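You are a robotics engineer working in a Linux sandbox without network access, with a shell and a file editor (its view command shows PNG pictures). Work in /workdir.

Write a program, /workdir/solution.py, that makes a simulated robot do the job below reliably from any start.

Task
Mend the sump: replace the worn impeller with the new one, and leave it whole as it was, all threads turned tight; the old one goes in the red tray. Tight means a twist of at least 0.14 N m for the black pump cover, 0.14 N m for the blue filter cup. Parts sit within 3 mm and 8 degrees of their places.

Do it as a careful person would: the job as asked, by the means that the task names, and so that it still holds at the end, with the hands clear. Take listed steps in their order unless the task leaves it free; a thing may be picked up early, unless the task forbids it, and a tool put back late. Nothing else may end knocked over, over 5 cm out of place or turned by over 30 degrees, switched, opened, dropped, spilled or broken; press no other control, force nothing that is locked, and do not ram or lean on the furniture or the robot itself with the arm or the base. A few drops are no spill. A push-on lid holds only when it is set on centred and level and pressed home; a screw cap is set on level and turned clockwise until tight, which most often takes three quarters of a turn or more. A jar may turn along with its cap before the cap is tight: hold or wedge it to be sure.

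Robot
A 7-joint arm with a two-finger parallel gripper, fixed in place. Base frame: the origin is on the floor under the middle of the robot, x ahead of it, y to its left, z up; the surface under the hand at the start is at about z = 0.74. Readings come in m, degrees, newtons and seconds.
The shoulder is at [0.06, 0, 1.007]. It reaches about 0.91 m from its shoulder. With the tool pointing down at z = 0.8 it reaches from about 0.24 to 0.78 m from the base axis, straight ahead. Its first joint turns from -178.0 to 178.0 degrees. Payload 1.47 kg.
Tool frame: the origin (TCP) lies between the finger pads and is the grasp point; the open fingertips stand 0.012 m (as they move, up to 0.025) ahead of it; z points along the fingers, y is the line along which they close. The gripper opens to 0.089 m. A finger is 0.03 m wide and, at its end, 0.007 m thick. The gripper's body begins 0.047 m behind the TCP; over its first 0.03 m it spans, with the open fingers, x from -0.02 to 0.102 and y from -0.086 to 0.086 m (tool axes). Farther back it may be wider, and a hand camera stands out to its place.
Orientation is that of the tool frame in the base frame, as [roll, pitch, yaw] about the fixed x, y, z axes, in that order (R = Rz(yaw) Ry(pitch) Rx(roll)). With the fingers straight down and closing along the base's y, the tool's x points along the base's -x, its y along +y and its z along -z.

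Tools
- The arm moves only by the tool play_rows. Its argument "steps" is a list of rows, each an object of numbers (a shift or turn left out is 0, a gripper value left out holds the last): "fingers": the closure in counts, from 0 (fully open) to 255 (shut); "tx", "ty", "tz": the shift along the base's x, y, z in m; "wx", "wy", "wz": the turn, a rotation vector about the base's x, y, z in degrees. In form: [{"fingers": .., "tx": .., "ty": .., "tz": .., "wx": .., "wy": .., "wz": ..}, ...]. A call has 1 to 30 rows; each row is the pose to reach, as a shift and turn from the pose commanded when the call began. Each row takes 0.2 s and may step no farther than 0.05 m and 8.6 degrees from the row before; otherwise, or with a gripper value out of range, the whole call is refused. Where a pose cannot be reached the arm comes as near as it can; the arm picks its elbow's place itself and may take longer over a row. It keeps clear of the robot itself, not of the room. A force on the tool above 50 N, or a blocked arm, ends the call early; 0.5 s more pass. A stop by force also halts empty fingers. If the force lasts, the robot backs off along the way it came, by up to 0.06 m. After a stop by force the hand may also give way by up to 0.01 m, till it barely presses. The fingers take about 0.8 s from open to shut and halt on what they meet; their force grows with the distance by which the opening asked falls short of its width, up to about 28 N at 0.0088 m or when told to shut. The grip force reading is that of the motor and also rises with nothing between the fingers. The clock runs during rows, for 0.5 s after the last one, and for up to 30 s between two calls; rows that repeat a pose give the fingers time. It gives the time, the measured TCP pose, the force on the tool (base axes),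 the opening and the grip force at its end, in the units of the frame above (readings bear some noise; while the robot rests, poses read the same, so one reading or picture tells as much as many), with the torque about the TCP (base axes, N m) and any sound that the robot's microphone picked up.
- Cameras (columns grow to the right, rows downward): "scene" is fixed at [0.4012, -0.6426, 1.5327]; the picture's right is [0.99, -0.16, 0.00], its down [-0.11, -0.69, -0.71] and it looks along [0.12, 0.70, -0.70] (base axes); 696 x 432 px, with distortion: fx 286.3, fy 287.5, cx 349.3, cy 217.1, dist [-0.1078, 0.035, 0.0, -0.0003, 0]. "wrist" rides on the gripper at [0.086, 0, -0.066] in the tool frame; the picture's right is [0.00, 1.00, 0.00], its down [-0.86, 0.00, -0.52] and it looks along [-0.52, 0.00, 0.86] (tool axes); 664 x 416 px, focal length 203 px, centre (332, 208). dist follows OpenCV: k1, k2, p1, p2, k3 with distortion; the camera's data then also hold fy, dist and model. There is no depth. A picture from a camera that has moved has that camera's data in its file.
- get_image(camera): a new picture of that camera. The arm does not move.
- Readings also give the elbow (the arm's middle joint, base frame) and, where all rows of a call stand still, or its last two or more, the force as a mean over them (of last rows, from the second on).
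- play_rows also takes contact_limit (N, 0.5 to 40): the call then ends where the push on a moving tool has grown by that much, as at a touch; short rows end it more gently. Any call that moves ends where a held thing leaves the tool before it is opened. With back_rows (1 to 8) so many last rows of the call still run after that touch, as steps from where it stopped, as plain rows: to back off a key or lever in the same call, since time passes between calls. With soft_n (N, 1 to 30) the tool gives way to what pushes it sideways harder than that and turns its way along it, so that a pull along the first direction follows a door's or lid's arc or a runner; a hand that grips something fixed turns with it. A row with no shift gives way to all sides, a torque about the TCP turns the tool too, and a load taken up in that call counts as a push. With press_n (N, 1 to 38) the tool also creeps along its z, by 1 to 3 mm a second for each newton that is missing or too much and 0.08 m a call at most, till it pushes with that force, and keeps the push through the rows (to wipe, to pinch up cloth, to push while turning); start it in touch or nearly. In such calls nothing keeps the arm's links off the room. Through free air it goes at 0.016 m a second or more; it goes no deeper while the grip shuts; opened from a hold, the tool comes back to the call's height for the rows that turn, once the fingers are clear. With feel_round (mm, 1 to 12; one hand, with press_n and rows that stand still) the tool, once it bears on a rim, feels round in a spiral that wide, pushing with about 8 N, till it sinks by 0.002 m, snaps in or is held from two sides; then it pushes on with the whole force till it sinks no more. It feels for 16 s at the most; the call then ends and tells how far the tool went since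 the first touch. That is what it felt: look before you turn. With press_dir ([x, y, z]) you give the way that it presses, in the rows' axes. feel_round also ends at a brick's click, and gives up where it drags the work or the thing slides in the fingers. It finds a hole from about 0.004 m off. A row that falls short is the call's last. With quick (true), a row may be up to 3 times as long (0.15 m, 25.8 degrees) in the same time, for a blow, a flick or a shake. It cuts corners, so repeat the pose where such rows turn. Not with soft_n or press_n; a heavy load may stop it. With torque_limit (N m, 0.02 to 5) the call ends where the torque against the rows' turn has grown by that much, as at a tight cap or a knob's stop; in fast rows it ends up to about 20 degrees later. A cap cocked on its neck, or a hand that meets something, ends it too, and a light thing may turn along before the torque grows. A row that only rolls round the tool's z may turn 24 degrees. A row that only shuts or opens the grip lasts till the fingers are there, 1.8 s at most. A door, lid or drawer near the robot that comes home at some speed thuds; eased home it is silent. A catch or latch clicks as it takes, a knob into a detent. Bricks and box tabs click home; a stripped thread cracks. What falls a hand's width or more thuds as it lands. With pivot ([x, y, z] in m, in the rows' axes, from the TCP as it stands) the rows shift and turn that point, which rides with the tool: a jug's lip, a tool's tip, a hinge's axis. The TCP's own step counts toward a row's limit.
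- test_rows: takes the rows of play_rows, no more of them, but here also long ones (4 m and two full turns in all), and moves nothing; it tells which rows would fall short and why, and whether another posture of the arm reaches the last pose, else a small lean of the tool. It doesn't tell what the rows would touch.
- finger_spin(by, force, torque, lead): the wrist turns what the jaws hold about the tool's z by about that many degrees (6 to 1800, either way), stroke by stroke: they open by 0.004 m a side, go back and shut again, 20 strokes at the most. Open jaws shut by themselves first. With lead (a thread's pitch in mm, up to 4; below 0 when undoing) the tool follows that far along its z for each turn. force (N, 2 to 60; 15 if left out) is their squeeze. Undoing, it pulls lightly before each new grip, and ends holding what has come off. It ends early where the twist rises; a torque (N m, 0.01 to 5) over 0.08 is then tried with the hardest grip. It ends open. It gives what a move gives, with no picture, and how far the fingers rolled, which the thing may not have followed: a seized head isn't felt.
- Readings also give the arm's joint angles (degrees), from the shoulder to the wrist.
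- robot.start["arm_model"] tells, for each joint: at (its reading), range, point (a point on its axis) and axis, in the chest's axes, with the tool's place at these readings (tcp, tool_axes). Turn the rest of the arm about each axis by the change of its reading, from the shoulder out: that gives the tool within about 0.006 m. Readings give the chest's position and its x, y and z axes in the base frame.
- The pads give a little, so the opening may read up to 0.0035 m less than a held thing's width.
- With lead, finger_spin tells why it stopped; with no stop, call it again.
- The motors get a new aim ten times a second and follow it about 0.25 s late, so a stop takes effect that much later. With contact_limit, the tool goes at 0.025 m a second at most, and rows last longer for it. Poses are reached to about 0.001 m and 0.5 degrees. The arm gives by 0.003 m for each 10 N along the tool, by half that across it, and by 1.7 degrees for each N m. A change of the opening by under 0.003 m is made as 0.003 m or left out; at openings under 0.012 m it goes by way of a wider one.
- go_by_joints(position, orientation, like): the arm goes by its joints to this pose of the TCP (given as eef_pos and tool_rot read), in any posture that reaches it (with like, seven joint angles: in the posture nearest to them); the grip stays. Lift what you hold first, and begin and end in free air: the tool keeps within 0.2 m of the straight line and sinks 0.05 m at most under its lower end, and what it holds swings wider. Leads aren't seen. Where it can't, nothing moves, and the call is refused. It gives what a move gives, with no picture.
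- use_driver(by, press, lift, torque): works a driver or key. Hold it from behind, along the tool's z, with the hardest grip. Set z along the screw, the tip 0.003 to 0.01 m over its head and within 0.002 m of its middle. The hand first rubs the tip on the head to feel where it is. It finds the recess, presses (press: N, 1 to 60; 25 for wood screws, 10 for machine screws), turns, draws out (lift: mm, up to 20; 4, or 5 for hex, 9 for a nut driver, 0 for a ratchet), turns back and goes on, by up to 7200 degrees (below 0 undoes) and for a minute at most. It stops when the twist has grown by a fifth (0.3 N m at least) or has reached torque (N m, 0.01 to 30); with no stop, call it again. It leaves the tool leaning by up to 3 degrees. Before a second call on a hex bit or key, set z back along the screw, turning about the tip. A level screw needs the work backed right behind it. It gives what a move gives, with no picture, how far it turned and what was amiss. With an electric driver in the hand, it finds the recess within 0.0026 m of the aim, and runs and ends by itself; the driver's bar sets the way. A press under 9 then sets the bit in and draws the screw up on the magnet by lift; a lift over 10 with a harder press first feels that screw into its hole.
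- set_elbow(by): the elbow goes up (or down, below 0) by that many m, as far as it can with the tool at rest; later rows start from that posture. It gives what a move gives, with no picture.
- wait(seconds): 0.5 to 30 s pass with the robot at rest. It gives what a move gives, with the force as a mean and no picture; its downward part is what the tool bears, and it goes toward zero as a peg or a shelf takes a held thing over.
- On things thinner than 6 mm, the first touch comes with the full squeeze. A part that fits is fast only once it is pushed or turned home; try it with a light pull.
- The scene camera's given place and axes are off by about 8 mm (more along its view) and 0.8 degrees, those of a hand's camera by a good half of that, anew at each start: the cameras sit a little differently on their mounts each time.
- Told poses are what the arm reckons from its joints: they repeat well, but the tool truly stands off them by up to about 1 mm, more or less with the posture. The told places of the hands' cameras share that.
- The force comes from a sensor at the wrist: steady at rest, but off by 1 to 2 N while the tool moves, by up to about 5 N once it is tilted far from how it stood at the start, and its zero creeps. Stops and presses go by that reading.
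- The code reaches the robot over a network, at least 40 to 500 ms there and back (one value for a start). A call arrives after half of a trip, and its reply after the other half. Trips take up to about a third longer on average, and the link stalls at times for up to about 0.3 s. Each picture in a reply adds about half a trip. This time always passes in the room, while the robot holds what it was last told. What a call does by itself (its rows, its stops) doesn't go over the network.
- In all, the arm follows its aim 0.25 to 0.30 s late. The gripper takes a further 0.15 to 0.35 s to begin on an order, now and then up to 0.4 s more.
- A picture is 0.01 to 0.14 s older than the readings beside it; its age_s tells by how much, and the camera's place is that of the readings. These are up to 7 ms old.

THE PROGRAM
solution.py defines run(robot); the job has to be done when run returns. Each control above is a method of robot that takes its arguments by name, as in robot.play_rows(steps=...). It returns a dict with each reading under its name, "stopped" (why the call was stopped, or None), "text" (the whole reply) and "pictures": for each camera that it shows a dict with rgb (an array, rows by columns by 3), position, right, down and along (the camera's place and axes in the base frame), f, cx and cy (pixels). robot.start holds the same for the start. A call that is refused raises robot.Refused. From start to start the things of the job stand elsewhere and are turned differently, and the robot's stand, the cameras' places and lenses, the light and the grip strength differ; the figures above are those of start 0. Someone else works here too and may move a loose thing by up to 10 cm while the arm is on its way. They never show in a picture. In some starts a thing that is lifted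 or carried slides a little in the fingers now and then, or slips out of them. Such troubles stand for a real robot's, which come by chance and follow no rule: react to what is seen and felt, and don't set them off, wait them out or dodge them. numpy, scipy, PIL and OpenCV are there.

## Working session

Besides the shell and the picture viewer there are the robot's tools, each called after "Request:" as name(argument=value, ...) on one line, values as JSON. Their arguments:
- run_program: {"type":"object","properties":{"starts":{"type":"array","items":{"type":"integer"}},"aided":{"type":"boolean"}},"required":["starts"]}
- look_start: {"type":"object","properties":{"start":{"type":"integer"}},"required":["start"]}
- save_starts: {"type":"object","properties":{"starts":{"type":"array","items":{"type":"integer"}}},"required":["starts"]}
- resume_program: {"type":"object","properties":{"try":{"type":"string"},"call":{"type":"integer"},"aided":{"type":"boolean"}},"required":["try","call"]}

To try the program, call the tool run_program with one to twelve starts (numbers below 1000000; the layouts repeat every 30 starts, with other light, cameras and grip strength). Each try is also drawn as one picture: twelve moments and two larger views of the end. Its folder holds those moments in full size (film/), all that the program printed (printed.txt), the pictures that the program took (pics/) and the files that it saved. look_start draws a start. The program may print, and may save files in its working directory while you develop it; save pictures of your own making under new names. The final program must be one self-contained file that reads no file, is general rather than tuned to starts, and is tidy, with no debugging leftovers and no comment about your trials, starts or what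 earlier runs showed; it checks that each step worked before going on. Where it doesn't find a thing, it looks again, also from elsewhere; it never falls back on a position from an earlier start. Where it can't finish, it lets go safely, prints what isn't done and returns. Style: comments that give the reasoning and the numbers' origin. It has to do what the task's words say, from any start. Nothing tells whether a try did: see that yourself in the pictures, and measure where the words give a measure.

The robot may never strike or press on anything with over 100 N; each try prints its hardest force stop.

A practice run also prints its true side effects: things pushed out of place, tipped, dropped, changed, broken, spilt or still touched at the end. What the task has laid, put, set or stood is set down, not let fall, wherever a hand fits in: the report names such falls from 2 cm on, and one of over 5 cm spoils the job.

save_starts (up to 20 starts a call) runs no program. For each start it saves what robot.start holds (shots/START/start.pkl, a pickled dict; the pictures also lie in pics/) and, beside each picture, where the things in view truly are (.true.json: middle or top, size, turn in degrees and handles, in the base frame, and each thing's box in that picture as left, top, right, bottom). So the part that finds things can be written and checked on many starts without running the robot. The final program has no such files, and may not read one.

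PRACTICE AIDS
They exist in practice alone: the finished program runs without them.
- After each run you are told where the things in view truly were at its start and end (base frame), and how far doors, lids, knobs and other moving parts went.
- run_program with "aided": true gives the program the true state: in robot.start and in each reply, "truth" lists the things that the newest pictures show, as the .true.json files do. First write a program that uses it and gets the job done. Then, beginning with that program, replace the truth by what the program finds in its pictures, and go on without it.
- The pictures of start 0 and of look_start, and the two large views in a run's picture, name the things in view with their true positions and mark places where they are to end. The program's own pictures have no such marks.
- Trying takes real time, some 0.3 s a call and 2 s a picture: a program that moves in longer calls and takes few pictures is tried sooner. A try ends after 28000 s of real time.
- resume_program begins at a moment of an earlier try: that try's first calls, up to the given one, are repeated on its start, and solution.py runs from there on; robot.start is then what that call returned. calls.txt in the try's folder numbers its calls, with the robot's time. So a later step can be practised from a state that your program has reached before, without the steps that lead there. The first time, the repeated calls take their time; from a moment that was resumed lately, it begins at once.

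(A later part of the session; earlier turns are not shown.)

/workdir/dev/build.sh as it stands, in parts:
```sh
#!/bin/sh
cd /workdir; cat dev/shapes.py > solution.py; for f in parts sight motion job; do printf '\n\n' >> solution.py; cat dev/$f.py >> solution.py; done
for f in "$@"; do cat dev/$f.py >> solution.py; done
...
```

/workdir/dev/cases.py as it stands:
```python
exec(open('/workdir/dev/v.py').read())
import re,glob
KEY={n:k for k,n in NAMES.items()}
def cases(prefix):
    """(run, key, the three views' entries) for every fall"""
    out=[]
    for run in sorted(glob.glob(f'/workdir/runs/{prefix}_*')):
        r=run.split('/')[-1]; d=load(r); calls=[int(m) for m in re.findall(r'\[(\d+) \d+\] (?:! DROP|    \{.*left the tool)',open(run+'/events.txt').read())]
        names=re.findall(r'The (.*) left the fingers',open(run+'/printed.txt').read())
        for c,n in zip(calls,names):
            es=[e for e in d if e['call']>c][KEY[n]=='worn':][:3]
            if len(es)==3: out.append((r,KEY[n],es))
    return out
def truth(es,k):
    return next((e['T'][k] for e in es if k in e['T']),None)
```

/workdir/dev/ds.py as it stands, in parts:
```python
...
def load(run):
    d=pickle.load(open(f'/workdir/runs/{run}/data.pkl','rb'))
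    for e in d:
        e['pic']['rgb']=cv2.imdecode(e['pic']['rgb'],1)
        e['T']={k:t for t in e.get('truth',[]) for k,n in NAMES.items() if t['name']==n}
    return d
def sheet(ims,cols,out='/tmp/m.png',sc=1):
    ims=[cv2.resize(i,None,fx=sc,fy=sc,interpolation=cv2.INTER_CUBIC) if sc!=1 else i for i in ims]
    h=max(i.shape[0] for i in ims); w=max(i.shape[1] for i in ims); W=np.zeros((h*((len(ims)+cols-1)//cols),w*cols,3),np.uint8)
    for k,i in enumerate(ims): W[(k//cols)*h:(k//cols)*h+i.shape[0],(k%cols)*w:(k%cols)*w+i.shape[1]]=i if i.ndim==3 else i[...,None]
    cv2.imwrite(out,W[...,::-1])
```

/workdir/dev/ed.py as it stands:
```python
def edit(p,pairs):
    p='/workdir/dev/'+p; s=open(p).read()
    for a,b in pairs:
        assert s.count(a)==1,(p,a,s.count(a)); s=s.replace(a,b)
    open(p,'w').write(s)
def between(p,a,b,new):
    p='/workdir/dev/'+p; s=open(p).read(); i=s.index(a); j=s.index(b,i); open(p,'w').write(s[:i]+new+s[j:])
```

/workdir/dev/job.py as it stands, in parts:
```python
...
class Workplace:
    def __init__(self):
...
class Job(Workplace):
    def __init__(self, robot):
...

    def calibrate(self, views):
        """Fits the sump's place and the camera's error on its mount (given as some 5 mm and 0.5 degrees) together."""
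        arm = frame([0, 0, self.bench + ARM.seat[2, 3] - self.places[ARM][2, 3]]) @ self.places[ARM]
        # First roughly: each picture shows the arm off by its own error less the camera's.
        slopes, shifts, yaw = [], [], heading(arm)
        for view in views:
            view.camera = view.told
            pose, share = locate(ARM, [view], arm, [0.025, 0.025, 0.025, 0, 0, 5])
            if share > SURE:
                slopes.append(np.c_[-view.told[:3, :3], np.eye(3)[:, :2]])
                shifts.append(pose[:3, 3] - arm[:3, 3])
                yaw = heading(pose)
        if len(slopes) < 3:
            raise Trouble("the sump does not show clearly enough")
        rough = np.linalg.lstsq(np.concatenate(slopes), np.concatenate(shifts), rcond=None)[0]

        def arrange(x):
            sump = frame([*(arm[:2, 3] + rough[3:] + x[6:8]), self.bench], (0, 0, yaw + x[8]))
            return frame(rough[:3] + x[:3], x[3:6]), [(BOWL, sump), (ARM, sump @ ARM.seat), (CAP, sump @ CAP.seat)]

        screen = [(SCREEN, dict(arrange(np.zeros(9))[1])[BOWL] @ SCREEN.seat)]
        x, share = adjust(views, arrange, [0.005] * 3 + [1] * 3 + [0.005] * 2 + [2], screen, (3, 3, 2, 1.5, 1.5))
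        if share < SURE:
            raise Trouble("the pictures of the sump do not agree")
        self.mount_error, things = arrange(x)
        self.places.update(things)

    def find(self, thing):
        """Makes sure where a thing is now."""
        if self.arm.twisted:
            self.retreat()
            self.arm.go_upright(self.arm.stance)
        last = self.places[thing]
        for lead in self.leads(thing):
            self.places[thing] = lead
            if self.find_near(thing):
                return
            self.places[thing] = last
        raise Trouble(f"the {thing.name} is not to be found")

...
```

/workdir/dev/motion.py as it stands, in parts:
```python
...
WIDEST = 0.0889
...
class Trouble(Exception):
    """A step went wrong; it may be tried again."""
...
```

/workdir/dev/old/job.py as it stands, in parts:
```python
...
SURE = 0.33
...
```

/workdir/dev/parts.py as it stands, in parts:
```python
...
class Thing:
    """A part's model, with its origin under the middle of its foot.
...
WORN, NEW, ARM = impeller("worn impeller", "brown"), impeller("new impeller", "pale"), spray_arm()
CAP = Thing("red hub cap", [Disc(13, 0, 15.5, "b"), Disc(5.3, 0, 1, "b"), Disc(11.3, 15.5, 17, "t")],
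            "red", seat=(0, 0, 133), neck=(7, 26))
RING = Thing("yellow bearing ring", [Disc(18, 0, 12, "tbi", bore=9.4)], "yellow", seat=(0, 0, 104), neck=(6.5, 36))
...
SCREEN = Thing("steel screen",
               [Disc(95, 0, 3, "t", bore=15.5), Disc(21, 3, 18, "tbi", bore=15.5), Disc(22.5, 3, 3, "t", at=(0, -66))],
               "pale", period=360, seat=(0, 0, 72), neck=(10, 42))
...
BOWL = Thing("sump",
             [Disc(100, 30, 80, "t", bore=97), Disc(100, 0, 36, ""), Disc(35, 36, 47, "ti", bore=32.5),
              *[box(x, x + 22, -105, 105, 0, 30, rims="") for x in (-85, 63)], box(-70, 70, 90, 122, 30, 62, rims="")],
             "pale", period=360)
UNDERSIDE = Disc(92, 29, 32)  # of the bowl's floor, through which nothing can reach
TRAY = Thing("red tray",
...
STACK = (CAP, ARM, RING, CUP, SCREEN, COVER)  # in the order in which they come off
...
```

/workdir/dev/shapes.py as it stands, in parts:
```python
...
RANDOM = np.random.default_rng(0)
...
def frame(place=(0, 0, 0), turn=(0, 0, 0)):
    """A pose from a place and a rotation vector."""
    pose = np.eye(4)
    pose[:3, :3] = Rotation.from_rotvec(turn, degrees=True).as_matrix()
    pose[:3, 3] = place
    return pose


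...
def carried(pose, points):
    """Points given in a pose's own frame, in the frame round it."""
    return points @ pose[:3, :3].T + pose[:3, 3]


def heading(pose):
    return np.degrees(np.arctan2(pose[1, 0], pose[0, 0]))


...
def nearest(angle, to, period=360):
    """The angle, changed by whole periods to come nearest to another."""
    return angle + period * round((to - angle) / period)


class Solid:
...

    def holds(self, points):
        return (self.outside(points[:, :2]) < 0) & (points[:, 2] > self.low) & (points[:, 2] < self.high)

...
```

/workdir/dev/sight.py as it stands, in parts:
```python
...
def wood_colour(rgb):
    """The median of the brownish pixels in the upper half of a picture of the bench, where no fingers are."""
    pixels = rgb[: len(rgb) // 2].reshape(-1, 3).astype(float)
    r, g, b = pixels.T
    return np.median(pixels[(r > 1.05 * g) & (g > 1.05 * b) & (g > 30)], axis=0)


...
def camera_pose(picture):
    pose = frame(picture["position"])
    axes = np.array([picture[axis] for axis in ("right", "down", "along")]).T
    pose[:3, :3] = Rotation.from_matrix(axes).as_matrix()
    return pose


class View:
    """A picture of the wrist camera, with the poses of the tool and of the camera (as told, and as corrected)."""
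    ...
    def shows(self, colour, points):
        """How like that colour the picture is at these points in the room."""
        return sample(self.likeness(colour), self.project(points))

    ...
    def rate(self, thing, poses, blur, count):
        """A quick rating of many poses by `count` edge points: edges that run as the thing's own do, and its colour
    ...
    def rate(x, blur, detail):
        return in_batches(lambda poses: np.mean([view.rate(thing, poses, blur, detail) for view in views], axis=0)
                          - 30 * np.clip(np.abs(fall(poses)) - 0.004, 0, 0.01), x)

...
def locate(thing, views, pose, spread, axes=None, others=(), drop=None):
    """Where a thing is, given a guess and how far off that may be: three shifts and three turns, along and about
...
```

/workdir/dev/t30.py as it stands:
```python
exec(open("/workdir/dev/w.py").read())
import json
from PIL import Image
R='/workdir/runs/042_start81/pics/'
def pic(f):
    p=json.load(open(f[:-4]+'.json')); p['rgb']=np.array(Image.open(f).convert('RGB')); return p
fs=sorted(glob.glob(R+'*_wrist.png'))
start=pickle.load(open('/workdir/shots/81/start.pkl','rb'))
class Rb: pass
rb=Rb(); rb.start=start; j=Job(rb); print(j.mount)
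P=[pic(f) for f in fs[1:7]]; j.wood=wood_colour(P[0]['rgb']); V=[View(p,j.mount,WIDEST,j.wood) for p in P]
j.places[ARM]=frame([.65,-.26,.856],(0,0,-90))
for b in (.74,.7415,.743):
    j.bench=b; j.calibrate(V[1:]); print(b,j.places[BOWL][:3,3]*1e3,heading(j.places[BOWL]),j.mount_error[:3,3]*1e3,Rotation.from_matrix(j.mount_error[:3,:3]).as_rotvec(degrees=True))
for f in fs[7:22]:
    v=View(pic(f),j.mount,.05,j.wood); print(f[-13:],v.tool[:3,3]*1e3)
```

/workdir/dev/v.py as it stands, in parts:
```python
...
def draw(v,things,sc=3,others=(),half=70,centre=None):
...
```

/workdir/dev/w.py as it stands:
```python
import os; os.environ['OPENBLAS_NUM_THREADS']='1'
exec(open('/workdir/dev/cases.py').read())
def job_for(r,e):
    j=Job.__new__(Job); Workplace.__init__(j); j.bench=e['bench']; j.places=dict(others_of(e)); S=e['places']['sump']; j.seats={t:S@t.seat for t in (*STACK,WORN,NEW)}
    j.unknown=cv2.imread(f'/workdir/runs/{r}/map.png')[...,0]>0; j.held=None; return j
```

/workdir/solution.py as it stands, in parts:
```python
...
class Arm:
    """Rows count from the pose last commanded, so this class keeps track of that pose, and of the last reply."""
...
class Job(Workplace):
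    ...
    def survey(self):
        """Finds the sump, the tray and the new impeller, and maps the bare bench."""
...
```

```bash
cd /workdir; cat >> dev/t30.py <<'EOF'
j.bench=.74; j.calibrate(V[1:]); S=frame([.65,-.26,.74],(0,0,-90)); things=[(t,S@t.seat) for t in STACK]+[(BOWL,S)]
ims=[]
for f,g,t in ((fs[7],0,CAP),(fs[8],.044,CAP),(fs[9],.026,CAP),(fs[12],.044,ARM),(fs[13],.065,ARM),(fs[14],.047,ARM),(fs[17],.065,RING),(fs[18],.054,RING),(fs[19],.036,RING)):
    v=View(pic(f),j.mount,g,j.wood); v.camera=v.told@j.mount_error
    th=things[STACK.index(t):]
    p,q=locate(t,[v],S@t.seat,[.006,.006,0,0,0,4],others=th); p2,q2=locate(t,[v],S@t.seat,[.006,.006,.006,0,0,4],others=th)
    print(f[-13:],t.name,q,(p[:3,3]-(S@t.seat)[:3,3])*1e3,q2,(p2[:3,3]-(S@t.seat)[:3,3])*1e3, 'yaw',heading(v.tool))
    ims.append(draw(v,th,sc=3,half=90))
sheet(ims,3)
EOF
python3 dev/t30.py | tail -9
```

```text
030_wrist.png red hub cap 0.6213306065056197 [-0.228  0.384  0.   ] 0.6234706710919983 [-0.231  0.263  0.22 ] yaw -93.92014129222305
032_wrist.png red hub cap 0.6533435711005956 [-0.62  0.31  0.  ] 0.6549949739774847 [-0.631  0.669 -0.576] yaw -90.8181860255261
037_wrist.png red hub cap 0.6766230595153768 [-0.514  0.606  0.   ] 0.6961100495476003 [-0.491  1.108 -0.573] yaw -90.84599906731111
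051_wrist.png grey spray arm 0.5778971554361776 [-0.182  0.138  0.   ] 0.5980031663276352 [-0.258 -0.037  0.746] yaw -93.97015304409041
053_wrist.png grey spray arm 0.5674014408837901 [-0.416  0.205  0.   ] 0.5961508307849392 [-0.426  0.059  0.887] yaw -89.80728541062814
059_wrist.png grey spray arm 0.5633860356452242 [-0.849 -0.116  0.   ] 0.5793879804603109 [-0.835 -0.156  0.674] yaw -89.43027383926236
072_wrist.png yellow bearing ring 0.6446824884582002 [-0.34  -0.019  0.   ] 0.6461162027530152 [-0.335  0.171 -0.37 ] yaw -93.90078222789815
074_wrist.png yellow bearing ring 0.6410661552243313 [-0.243 -0.211  0.   ] 0.6474328546825945 [-0.235 -0.035 -0.338] yaw -90.56422335200877
079_wrist.png yellow bearing ring 0.6041845155231407 [-0.304  0.115  0.   ] 0.6065272033075082 [-0.306  0.314 -0.273] yaw -90.5482581367044
```

View /tmp/m.png

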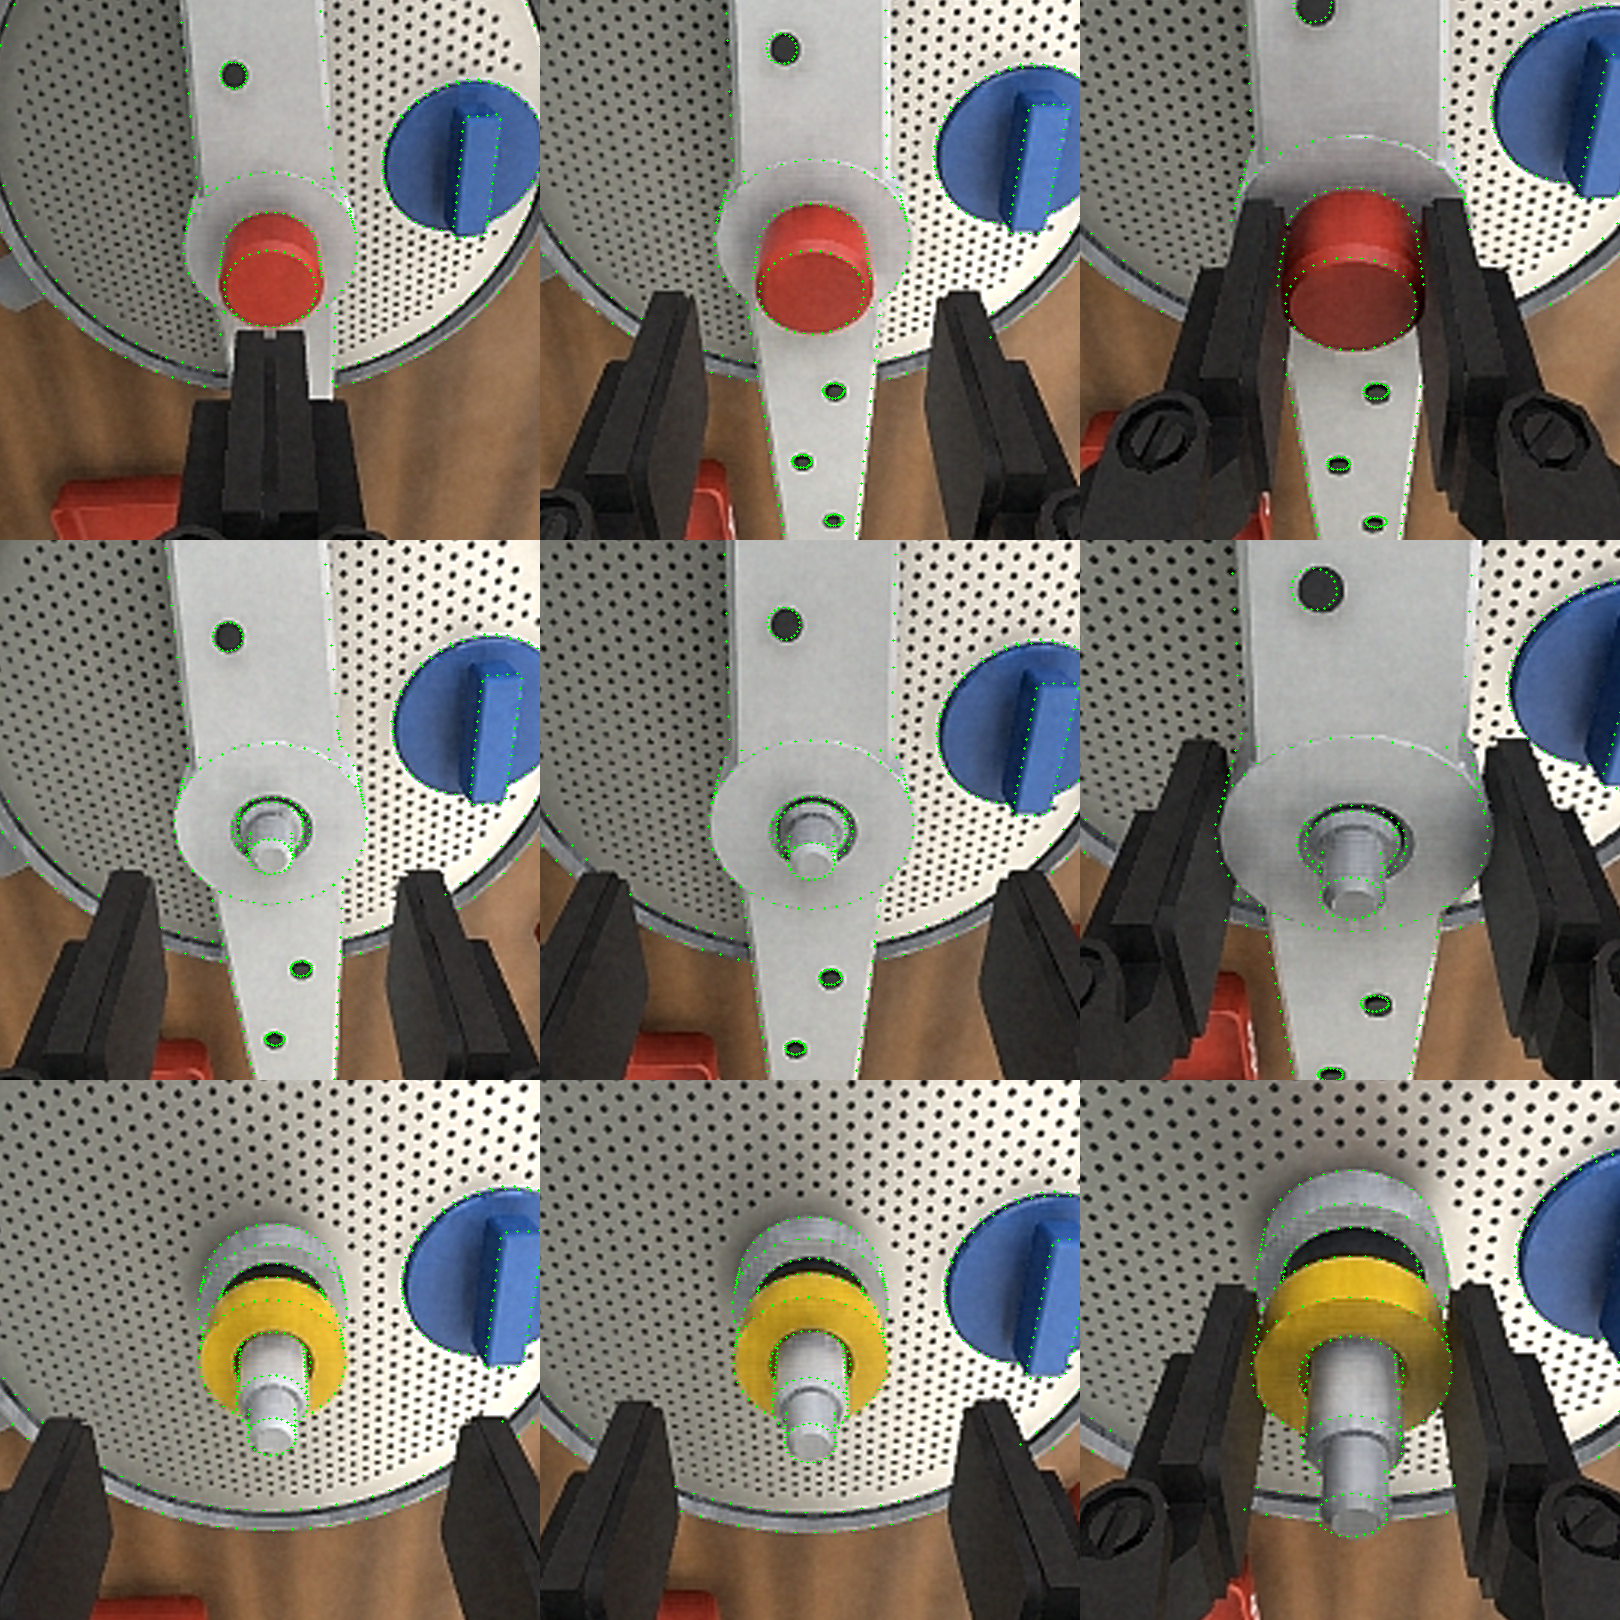

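```bash
cd /workdir; cat > dev/t31.py <<'EOF'
import os; os.environ['OPENBLAS_NUM_THREADS']='1'
exec(open("/workdir/runs/042_start81/solution.py").read())
import json,glob,pickle
from PIL import Image
np.set_printoptions(precision=2,suppress=True,linewidth=170)
R='/workdir/runs/042_start81/pics/'
def pic(f):
    p=json.load(open(f[:-4]+'.json')); p['rgb']=np.array(Image.open(f).convert('RGB')); return p
fs=sorted(glob.glob(R+'*_wrist.png'))[1:]
start=pickle.load(open('/workdir/shots/81/start.pkl','rb'))
class Rb:
    def get_image(s,camera): return dict(pictures=dict(wrist=pic(fs.pop(0))))
rb=Rb(); rb.start=start; j=Job(rb)
Arm.go_upright=lambda *a,**k:None; Arm.move=lambda *a,**k:None; Job.retreat=lambda s:None; Job.touch_cap=lambda s:.8901
_l=locate
def locate(t,v,p,s,*a,**k):
    r=_l(t,v,p,s,*a,**k); print('  ',t.name,len(v),round(r[1],2),r[0][:3,3]*1e3,round(heading(r[0]),1)); return r
_a=adjust
def adjust(v,ar,s,o,re):
    r=_a(v,ar,s,o,re)
    if len(s)==9: print('adjust',r[0]*np.array([1e3]*3+[1]*3+[1e3]*2+[1]),r[1])
    return r
_c=Job.calibrate
def c(s,v):
    _c(s,v); print('CAL',s.bench,s.places[BOWL][:3,3]*1e3,heading(s.places[BOWL]),s.mount_error[:3,3]*1e3,Rotation.from_matrix(s.mount_error[:3,:3]).as_rotvec(degrees=True))
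Job.calibrate=c
j.survey()
EOF
python3 dev/t31.py
```

```text
   blue filter cup 1 0.4 [ 580.06 -260.14  776.  ] 0.0
   grey spray arm 1 0.64 [ 645.28 -259.78  856.  ] 90.2
   grey spray arm 1 0.6 [ 649.06 -264.91  856.59] 90.0
   grey spray arm 1 0.59 [ 644.97 -261.28  856.04] 90.2
   grey spray arm 1 0.51 [ 655.24 -260.75  856.54] 90.1
   grey spray arm 1 0.35 [ 655.81 -264.18  843.58] 90.0
   grey spray arm 1 0.32 [ 649.27 -261.64  851.95] 90.6
adjust [ 1.16  1.5   2.08  0.27  0.08 -0.09 -1.51  1.73  0.34] 0.44013786245937786
CAL 0.74 [ 649.91 -260.53  740.  ] 90.2967714356436 [-0.76  5.29  1.08] [ 0.27  0.08 -0.09]
   grey spray arm 1 0.6 [ 649.07 -264.9   856.56] 90.0
   grey spray arm 1 0.36 [ 641.12 -264.28  862.54] 90.1
   grey spray arm 1 0.51 [ 655.25 -260.75  856.55] 90.1
   grey spray arm 1 0.35 [ 655.79 -264.18  843.65] 90.0
   grey spray arm 1 0.37 [ 649.28 -260.97  852.04] 90.6
adjust [ 0.37  3.65  0.97  0.85  0.15 -0.69 -0.18  2.67  0.35] 0.4350305618533352
CAL 0.7401 [ 649.72 -260.57  740.1 ] 90.9426070696058 [-0.53  7.6   1.21] [ 0.85  0.15 -0.69]
   blue filter cup 5 0.53 [ 583.15 -260.82  776.1 ] 90.5
   red tray 1 0.36 [740.9   34.08 740.1 ] 0.0
   red tray 1 0.37 [741.18  34.12 740.1 ] 1.0
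   new impeller 1 0.61 [ 486.35 -372.63  740.1 ] 0.0
   new impeller 1 0.62 [ 486.32 -372.57  740.1 ] 2.6
```

Request:
save_starts(starts=[60,61,62,63,64,65,66,67,68,69,70,71,72,73,74,75,76,77,78,79])

```text
shots/60: start.pkl, pics/000_scene.true.json, pics/000_wrist.true.json
shots/61: start.pkl, pics/000_scene.true.json, pics/000_wrist.true.json
shots/62: start.pkl, pics/000_scene.true.json, pics/000_wrist.true.json
shots/63: start.pkl, pics/000_scene.true.json, pics/000_wrist.true.json
shots/64: start.pkl, pics/000_scene.true.json, pics/000_wrist.true.json
shots/65: start.pkl, pics/000_scene.true.json, pics/000_wrist.true.json
shots/66: start.pkl, pics/000_scene.true.json, pics/000_wrist.true.json
shots/67: start.pkl, pics/000_scene.true.json, pics/000_wrist.true.json
shots/68: start.pkl, pics/000_scene.true.json, pics/000_wrist.true.json
shots/69: start.pkl, pics/000_scene.true.json, pics/000_wrist.true.json
shots/70: start.pkl, pics/000_scene.true.json, pics/000_wrist.true.json
shots/71: start.pkl, pics/000_scene.true.json, pics/000_wrist.true.json
shots/72: start.pkl, pics/000_scene.true.json, pics/000_wrist.true.json
shots/73: start.pkl, pics/000_scene.true.json, pics/000_wrist.true.json
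shots/74: start.pkl, pics/000_scene.true.json, pics/000_wrist.true.json
shots/75: start.pkl, pics/000_scene.true.json, pics/000_wrist.true.json
shots/76: start.pkl, pics/000_scene.true.json, pics/000_wrist.true.json
shots/77: start.pkl, pics/000_scene.true.json, pics/000_wrist.true.json
shots/78: start.pkl, pics/000_scene.true.json, pics/000_wrist.true.json
shots/79: start.pkl, pics/000_scene.true.json, pics/000_wrist.true.json
```

Request:
save_starts(starts=[80,82,83])

```text
shots/80: start.pkl, pics/000_scene.true.json, pics/000_wrist.true.json
shots/82: start.pkl, pics/000_scene.true.json, pics/000_wrist.true.json
shots/83: start.pkl, pics/000_scene.true.json, pics/000_wrist.true.json
```

```bash
cd /workdir; cat > dev/mksurveys.py <<'EOF'
exec(open("/workdir/dev/w.py").read())
import json
from PIL import Image
def pic(f):
    p=json.load(open(f[:-4]+'.json')); p['rgb']=np.array(Image.open(f).convert('RGB')); return p
out={}
for run in sorted(glob.glob('/workdir/runs/0[2-4]*_start*')):
    r=run.split('/')[-1]; n=int(r.split('start')[1])
    if int(r[:3]) in (38,39,40,41): continue
    if os.path.exists(run+'/data.pkl'):
        d=load(r)[:8]
        if len(d)<7: continue
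        P=[e['pic'] for e in d]; mount=d[0]['mount']
    elif os.path.exists(f'/workdir/shots/{n}/start.pkl') and n>=60:
        class Rb: pass
        rb=Rb(); rb.start=pickle.load(open(f'/workdir/shots/{n}/start.pkl','rb')); mount=Job(rb).mount
        P=[pic(f) for f in sorted(glob.glob(run+'/pics/*_wrist.png'))[1:9]]
    else: continue
    T=[camera_pose(p)@np.linalg.inv(mount) for p in P]
    first=[i for i,t in enumerate(T) if abs(t[2,3]-.96)<.002][:1]
    if not first or first[0]+5>len(P) or abs(T[first[0]+4][2,3]-.94)>.002: print('skip',r); continue
    ys=round((T[first[0]][1,3]+.01)/.05)*.05-.01
    out[n]=dict(run=r,mount=mount,survey=P[:first[0]],close=P[first[0]:first[0]+5],ys=ys)
pickle.dump(out,open('/workdir/dev/surveys.pkl','wb')); print(len(out),sorted(out),{round(v['ys'],2) for v in out.values()},[len(v['survey']) for v in out.values()])
EOF
time python3 dev/mksurveys.py
```

```text
Traceback (most recent call last):
  File "/workdir/dev/mksurveys.py", line 13, in <module>
    P=[e['pic'] for e in d]; mount=d[0]['mount']
                                   ~~~~^^^^^^^^^
KeyError: 'mount'

real	0m1.599s
user	0m1.327s
sys	0m0.146s
```

```bash
cd /workdir; sed -i "s/if len(d)<7: continue/if len(d)<7 or 'mount' not in d[0]: continue/" dev/mksurveys.py; time python3 dev/mksurveys.py
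cat > dev/t32.py <<'EOF'
# calibration on all recorded surveys, from a guess up to 8 mm off, against the fit begun at the truth
exec(open("/workdir/dev/w.py").read())
import multiprocessing as mp, time
cv2.setNumThreads(1)
D=pickle.load(open('/workdir/dev/surveys.pkl','rb'))
_l=locate
def one(a):
    global RANDOM, locate
    n,seed=a; RANDOM=np.random.default_rng(seed); s=D[n]; j=Job.__new__(Job); Workplace.__init__(j); j.mount=s['mount']; j.mount_error=np.eye(4); j.wood=wood_colour(s['survey'][0]['rgb'])
    V=[View(p,j.mount,WIDEST,j.wood) for p in s['close']]; qs=[]
    def locate(*a,**k):
        r=_l(*a,**k); qs.append(round(r[1],2)); return r
    j.places[ARM]=frame([.65+RANDOM.uniform(-.008,.008),s['ys']+RANDOM.uniform(-.008,.008),.856],(0,0,90+RANDOM.uniform(-1,1)))
    t0=time.time()
    try: j.calibrate(V)
    except Trouble as e: return n,seed,None,qs,0,0
    dt=time.time()-t0
    th=[(t,j.places[t]) for t in (BOWL,ARM,CAP)]
    _,q=adjust(V,lambda x:(j.mount_error,th),[1e-6],[(SCREEN,j.places[BOWL]@SCREEN.seat)],(1.5,))
    return n,seed,np.r_[j.mount_error[:3,3]*1e3,Rotation.from_matrix(j.mount_error[:3,:3]).as_rotvec(degrees=True),(j.places[BOWL][:2,3]-[.65,s['ys']])*1e3,heading(j.places[BOWL])-90],qs,q,dt
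if __name__=='__main__':
    K=int(sys.argv[1]); N=[int(x) for x in sys.argv[2:]] or sorted(D)
    with mp.Pool(2) as P: R=P.map(one,[(n,s) for n in N for s in range(K)],1)
    best={}
    if os.path.exists('/workdir/dev/calbest.pkl'): best=pickle.load(open('/workdir/dev/calbest.pkl','rb'))
    for n,_,x,qs,q,_ in R:
        if x is not None and q>best.get(n,(0,))[0]: best[n]=(q,x)
    pickle.dump(best,open('/workdir/dev/calbest.pkl','wb')); bad=0
    for n,s,x,qs,q,_ in R:
        if x is None or np.abs(x-best[n][1])[[0,1,2,6,7]].max()>.8: bad+=1; print(n,s,qs,round(q,2),round(best[n][0],2),None if x is None else (x-best[n][1]).round(1))
    print('bad',bad,'of',len(R),'low single fits',np.mean([q<.42 for r in R for q in r[3]]),'best q',np.percentile([b[0] for b in best.values()],[0,10,50,100]).round(2),'s',np.mean([r[5] for r in R]))
    print('spread of best',np.std([b[1] for b in best.values()],axis=0).round(2),'max',np.abs([b[1] for b in best.values()]).max(0).round(1))
EOF
time python3 dev/t32.py 3
```

```text
skip 025_start8
84 [0, 1, 2, 3, 4, 5, 6, 7, 8, 9, 10, 11, 12, 13, 14, 15, 16, 17, 18, 19, 20, 21, 22, 23, 24, 25, 26, 27, 28, 29, 30, 31, 32, 33, 34, 35, 36, 37, 38, 39, 40, 41, 42, 43, 44, 45, 46, 47, 48, 49, 50, 51, 52, 53, 54, 55, 56, 57, 58, 59, 60, 61, 62, 63, 64, 65, 66, 67, 68, 69, 70, 71, 72, 73, 74, 75, 76, 77, 78, 79, 80, 81, 82, 83] {-0.26, -0.36, -0.16, -0.31, -0.21, -0.06} [1, 1, 1, 1, 1, 1, 1, 1, 1, 1, 1, 1, 1, 1, 1, 1, 1, 1, 1, 1, 1, 1, 1, 1, 1, 1, 1, 1, 1, 1, 1, 1, 1, 1, 1, 1, 1, 1, 1, 1, 1, 1, 1, 1, 1, 1, 1, 1, 1, 1, 1, 1, 1, 1, 1, 1, 1, 1, 1, 1, 1, 1, 1, 1, 1, 1, 1, 1, 1, 1, 1, 1, 1, 1, 3, 1, 1, 1, 1, 1, 1, 1, 1, 1]
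Still running in the background as job /tmp/bash_jobs.1000/750e4973a144 (pid 13179).
real	2m3.262s
user	1m51.529s
sys	0m7.108s
```

```bash
tail -n +3 /tmp/bash_jobs.1000/750e4973a144/stdout | cut -c1-200
```

```text
0 0 [0.57, 0.6, 0.56, 0.35, 0.34] 0.44 0.66 [-1.1  2.7 -2.5  0.6  0.3 -0.6  0.2 -1.3  0.7]
0 1 [0.57, 0.6, 0.56, 0.35, 0.33] 0.44 0.66 [-1.   2.7 -2.7  0.6  0.3 -0.6  0.2 -1.4  0.7]
1 2 [0.56, 0.38, 0.54, 0.31, 0.33] 0.46 0.65 [-3.4  0.6 -1.   0.3  1.2 -2.6  0.2  0.4  3. ]
3 0 [0.34, 0.57, 0.54, 0.37, 0.36] 0.54 0.64 [ 0.3  0.8 -1.2  0.3 -0.1 -0.  -0.  -0.3  0.1]
3 1 [0.34, 0.57, 0.54, 0.33, 0.32] 0.39 0.64 [ 3.1  2.  -7.6  0.4 -1.2  0.1  0.8 -1.2 -0.5]
10 1 [0.54, 0.43, 0.54, 0.34, 0.33] 0.48 0.66 [-1.1  1.9 -1.7  0.4  0.4 -0.9  0.3 -0.7  1.1]
21 2 [0.57, 0.58, 0.51, 0.34, 0.4] 0.55 0.65 [-0.7  1.1 -0.6  0.3  0.3 -0.6 -0.   0.   0.7]
27 1 [0.58, 0.58, 0.51, 0.34, 0.27] 0.44 0.65 [ 0.7  2.1 -3.2  0.5 -0.4  0.1 -0.  -1.6 -0.1]
27 2 [0.58, 0.58, 0.51, 0.34, 0.28] 0.45 0.65 [ 0.8  2.3 -2.9  0.5 -0.4  0.1 -0.  -1.5 -0.1]
50 0 [0.56, 0.38, 0.53, 0.33, 0.33] 0.4 0.62 [-0.9  3.  -2.6  0.7  0.3 -0.8  0.3 -1.5  1. ]
53 2 [0.57, 0.56, 0.52, 0.24, 0.34] 0.58 0.64 [-0.5  0.8 -0.3  0.2  0.2 -0.5  0.1  0.   0.6]
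71 1 [0.56, 0.38, 0.53, 0.35, 0.3] 0.45 0.65 [-0.1  3.3 -2.5  0.8 -0.1 -0.5  0.1 -1.2  0.5]
71 2 [0.54, 0.38, 0.53, 0.36, 0.31] 0.47 0.65 [-0.3  3.2 -2.1  0.8  0.  -0.6  0.1 -0.8  0.8]
81 0 [0.6, 0.59, 0.51, 0.35, 0.37] 0.42 0.65 [-0.6  3.7 -2.5  0.9  0.1 -0.6  0.1 -1.4  0.7]
81 2 [0.6, 0.59, 0.51, 0.35, 0.4] 0.54 0.65 [-0.6  0.9 -0.9  0.3  0.2 -0.5 -0.  -0.1  0.6]
bad 15 of 252 low single fits 0.319047619047619 best q [0.54 0.57 0.63 0.68] s 3.6818971113553123
spread of best [2.5  2.46 5.8  0.29 0.26 0.32 0.54 0.56 0.16] max [ 6.4  7.3 14.9  0.9  0.7  0.8  1.8  1.8  0.7]
```

```bash
cd /workdir; cat > dev/t33.py <<'EOF'
exec(open("/workdir/dev/w.py").read())
D=pickle.load(open('/workdir/dev/surveys.pkl','rb')); best=pickle.load(open('/workdir/dev/calbest.pkl','rb')); ims=[]
for n in (81,0,27):
    s=D[n]; wood=wood_colour(s['survey'][0]['rgb']); x=best[n][1]; err=frame(x[:3]/1e3,x[3:6]); A=frame([.65,s['ys'],.856],(0,0,90))
    for k in (0,3,4):
        v=View(s['close'][k],s['mount'],WIDEST,wood); v.camera=v.told@err
        p,q=locate(ARM,[v],A,[.025,.025,.025,0,0,5]); p0,q0=locate(ARM,[v],A,[.001,.001,.001,0,0,.3])
        print(n,k,'found',round(q,2),(p[:3,3]-A[:3,3])*1e3,[v.rate(ARM,p[None],b,d).round(2) for b,d in ((2.5,60),(2.5,150),(1.5,150),(.8,150))],'true',round(q0,2),[v.rate(ARM,p0[None],b,d).round(2) for b,d in ((2.5,60),(2.5,150),(1.5,150),(.8,150))], v.shows('pale',carried(p0,ARM.flesh[:300])).mean().round(2))
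        if n==81: ims.append(draw(v,[(ARM,p)],sc=2,half=200))
sheet(ims,3)
EOF
python3 dev/t33.py
```

```text
81 0 found 0.6 [-0.602  0.016  0.444] [array([1.08]), array([0.97]), array([1.18]), array([1.35])] true 0.57 [array([1.09]), array([0.98]), array([1.18]), array([1.34])] 0.79
81 3 found 0.58 [-0.261  0.168 -0.149] [array([0.99]), array([1.02]), array([1.19]), array([1.32])] true 0.57 [array([0.99]), array([1.02]), array([1.19]), array([1.32])] 0.8
81 4 found 0.52 [-0.487  0.31   0.264] [array([0.96]), array([0.9]), array([1.1]), array([1.23])] true 0.52 [array([0.96]), array([0.9]), array([1.09]), array([1.22])] 0.78
0 0 found 0.58 [-1.026 -0.082  0.087] [array([0.99]), array([0.88]), array([1.08]), array([1.27])] true 0.54 [array([1.01]), array([0.88]), array([1.07]), array([1.24])] 0.78
0 3 found 0.58 [-1.085 -0.292 -0.241] [array([1.03]), array([1.04]), array([1.22]), array([1.39])] true 0.58 [array([1.03]), array([1.04]), array([1.22]), array([1.39])] 0.82
0 4 found 0.54 [-0.779 -0.04   0.2  ] [array([0.99]), array([0.98]), array([1.18]), array([1.31])] true 0.53 [array([0.95]), array([0.95]), array([1.15]), array([1.28])] 0.79
27 0 found 0.6 [-0.087 -0.089  0.325] [array([1.15]), array([1.04]), array([1.23]), array([1.41])] true 0.58 [array([1.17]), array([1.05]), array([1.24]), array([1.41])] 0.8
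27 3 found 0.56 [-0.146 -0.062  0.419] [array([1.08]), array([1.07]), array([1.24]), array([1.4])] true 0.56 [array([1.08]), array([1.07]), array([1.24]), array([1.4])] 0.83
27 4 found 0.52 [-0.1   -0.035  0.204] [array([1.05]), array([0.96]), array([1.16]), array([1.31])] true 0.52 [array([1.06]), array([0.97]), array([1.16]), array([1.32])] 0.8
```

```bash
cd /workdir; sed -i 's/p,q=locate(ARM,\[v\],A,/p,q=locate(ARM,[v],frame([.008,-.005,.002])@A,/' dev/t33.py; python3 dev/t33.py
```

```text
81 0 found 0.6 [-0.604  0.024  0.422] [array([1.08]), array([0.97]), array([1.18]), array([1.35])] true 0.57 [array([1.09]), array([0.98]), array([1.18]), array([1.34])] 0.79
81 3 found 0.35 [  4.373  -9.876 -12.457] [array([1.05]), array([1.01]), array([1.]), array([1.02])] true 0.57 [array([0.99]), array([1.02]), array([1.19]), array([1.32])] 0.8
81 4 found 0.35 [-0.699 -5.915 -3.705] [array([0.86]), array([0.79]), array([0.9]), array([1.])] true 0.52 [array([0.96]), array([0.9]), array([1.09]), array([1.22])] 0.78
0 0 found 0.58 [-1.026 -0.088  0.068] [array([0.99]), array([0.88]), array([1.08]), array([1.27])] true 0.54 [array([1.01]), array([0.88]), array([1.07]), array([1.24])] 0.78
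0 3 found 0.35 [  3.631 -11.34  -12.635] [array([1.12]), array([1.06]), array([1.07]), array([1.09])] true 0.58 [array([1.03]), array([1.04]), array([1.22]), array([1.39])] 0.82
0 4 found 0.34 [-1.256 -9.423 -5.761] [array([1.01]), array([0.85]), array([0.95]), array([1.01])] true 0.53 [array([0.95]), array([0.95]), array([1.15]), array([1.28])] 0.79
27 0 found 0.59 [-0.118 -0.081  0.332] [array([1.15]), array([1.04]), array([1.23]), array([1.4])] true 0.58 [array([1.17]), array([1.05]), array([1.24]), array([1.41])] 0.8
27 3 found 0.35 [  4.489 -11.563 -12.467] [array([1.18]), array([1.11]), array([1.09]), array([1.1])] true 0.56 [array([1.08]), array([1.07]), array([1.24]), array([1.4])] 0.83
27 4 found 0.28 [  0.324 -10.179  -6.045] [array([1.08]), array([0.89]), array([0.95]), array([1.01])] true 0.52 [array([1.06]), array([0.97]), array([1.16]), array([1.32])] 0.8
```

View /tmp/m.png

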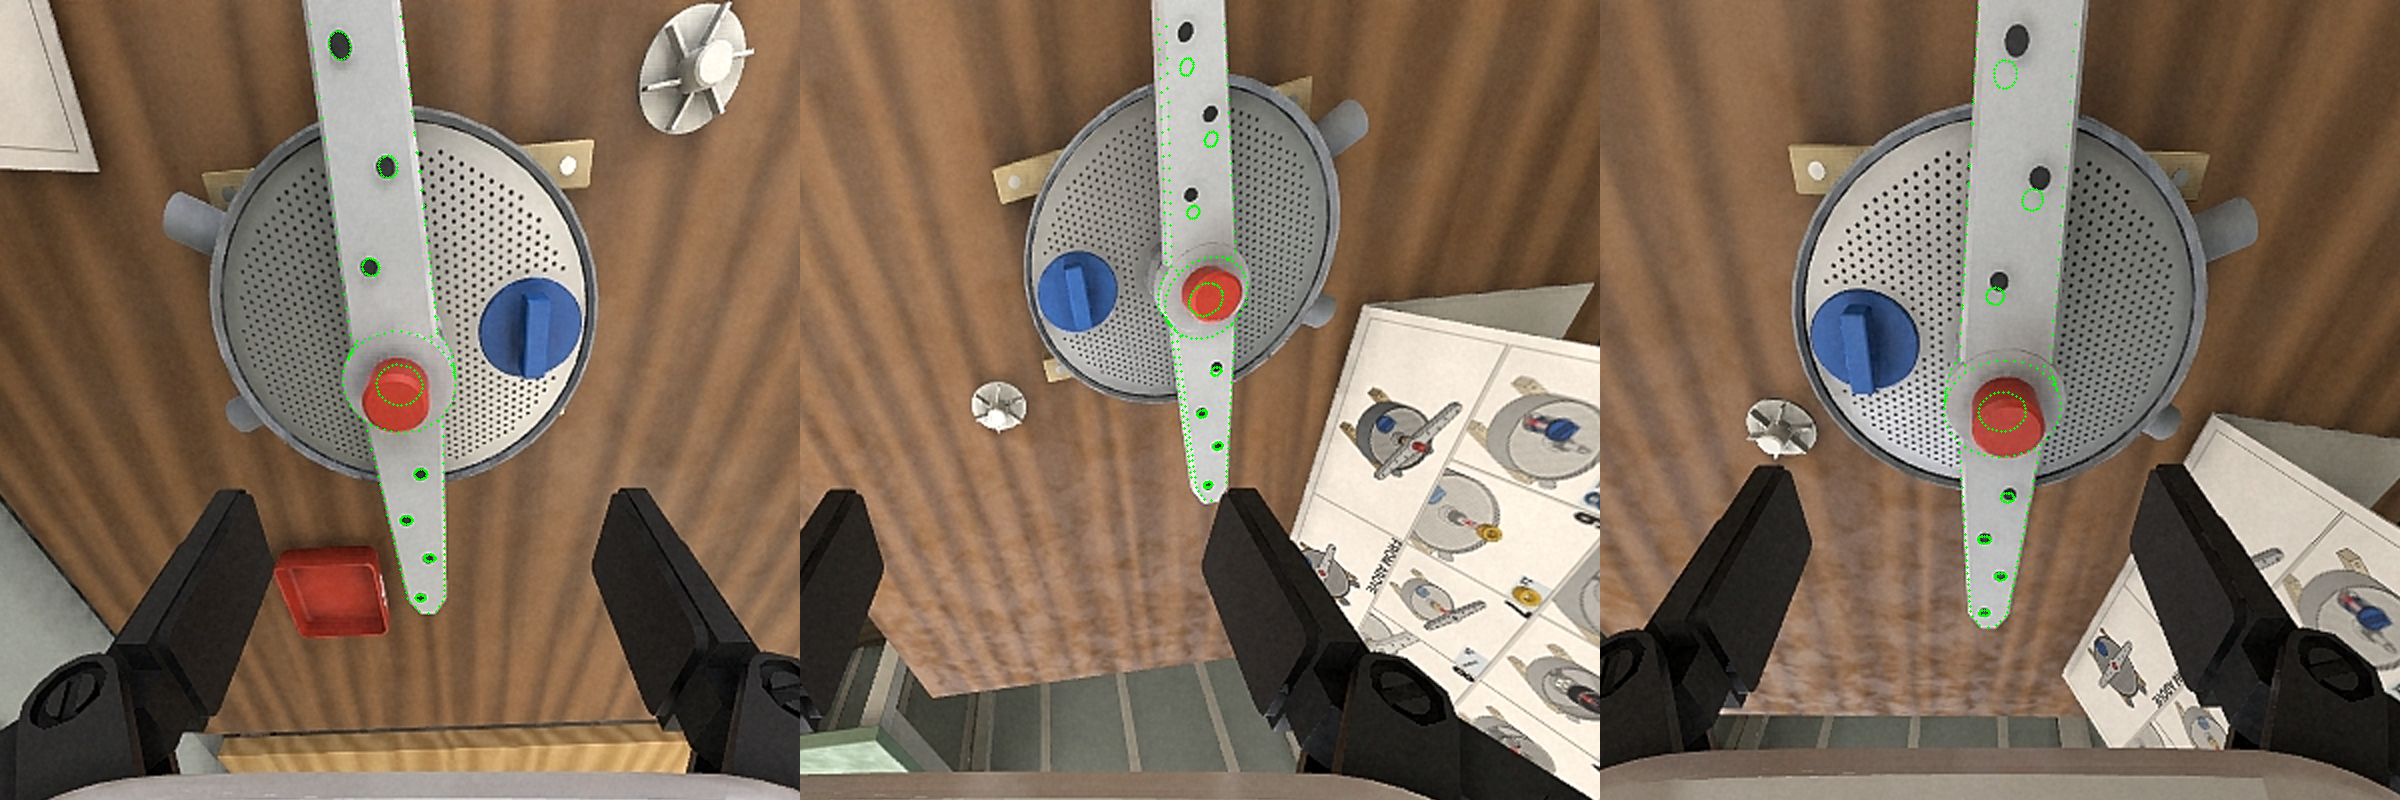

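```bash
cd /workdir; python3 - <<'EOF'
exec(open('dev/ed.py').read())
edit('shapes.py',[('''    def holds(self, points):
''','''    def raised(self, by):
        solid = copy.copy(self)
        solid.low, solid.high, solid.edges = self.low + by, self.high + by, self.edges.copy()
        solid.edges[:, 0, 2] += by
        return solid

    def holds(self, points):
''')])
edit('parts.py',[('''UNDERSIDE = ''','''# What shows best of the sump as it stands at first. The arm alone would not do: seen end on, its distance is unsure.
WHOLE = Thing("whole sump",
              [BOWL.solids[0], *[solid.raised(part.seat[2, 3]) for part in (ARM, CAP) for solid in part.solids]],
              None, period=180)
UNDERSIDE = ''')])
between('job.py','    def calibrate(self','    def find(self','''    def calibrate(self, views):
        """Fits the sump's place and the camera's error on its mount (given as some 5 mm and 0.5 degrees) together."""
        guess = frame([*self.places[ARM][:2, 3], self.bench], (0, 0, heading(self.places[ARM])))
        # First roughly: each picture shows the sump off by its own error less the camera's.
        slopes, shifts, yaws = [], [], []
        for view in views:
            view.camera = view.told
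            pose, share = locate(WHOLE, [view], guess, [0.025, 0.025, 0.025, 0, 0, 5])
            if share > SURE:
                slopes.append(np.c_[-view.told[:3, :3], np.eye(3)[:, :2]])
                shifts.append(pose[:3, 3] - guess[:3, 3])
                yaws.append(nearest(heading(pose), heading(guess)))
        if len(slopes) < 3:
            raise Trouble("the sump does not show clearly enough")
        rough = np.linalg.lstsq(np.concatenate(slopes), np.concatenate(shifts), rcond=None)[0]

        def arrange(x):
            sump = frame([*(guess[:2, 3] + rough[3:] + x[6:8]), self.bench], (0, 0, np.median(yaws) + x[8]))
            return frame(rough[:3] + x[:3], x[3:6]), [(BOWL, sump), (ARM, sump @ ARM.seat), (CAP, sump @ CAP.seat)]

        screen = [(SCREEN, dict(arrange(np.zeros(9))[1])[BOWL] @ SCREEN.seat)]
        x, share = adjust(views, arrange, [0.005] * 3 + [1] * 3 + [0.005] * 2 + [2], screen, (3, 3, 2, 1.5, 1.5))
        if share < SURE:
            raise Trouble("the pictures of the sump do not agree")
        self.mount_error, things = arrange(x)
        self.places.update(things)

''')
EOF
sed -i "s/'low single fits',np.mean(\[q<.42 for r in R for q in r\[3\]\])/'single fits',np.percentile([q for r in R for q in r[3]],[0,1,5,10,25,50]).round(2)/" dev/t32.py
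time python3 dev/t32.py 2 0 1 3 10 21 27 50 53 71 81
```

```text
bad 0 of 20 single fits [0.57 0.57 0.57 0.58 0.61 0.64] best q [0.54 0.57 0.63 0.68] s 3.9371675848960876
spread of best [2.51 2.46 5.8  0.29 0.25 0.32 0.54 0.56 0.16] max [ 6.4  7.3 14.9  0.9  0.7  0.8  1.8  1.8  0.7]
real	0m43.317s
user	1m20.630s
sys	0m1.354s
```

```bash
cd /workdir; time python3 dev/t32.py 3
```

```text
bad 0 of 252 single fits [0.46 0.5  0.53 0.54 0.58 0.62] best q [0.54 0.58 0.63 0.68] s 3.4849050489683
spread of best [2.5  2.45 5.81 0.29 0.26 0.32 0.54 0.55 0.16] max [ 6.4  7.3 14.9  0.9  0.7  0.8  1.8  1.8  0.7]
real	7m45.215s
user	14m52.038s
sys	0m11.425s
```

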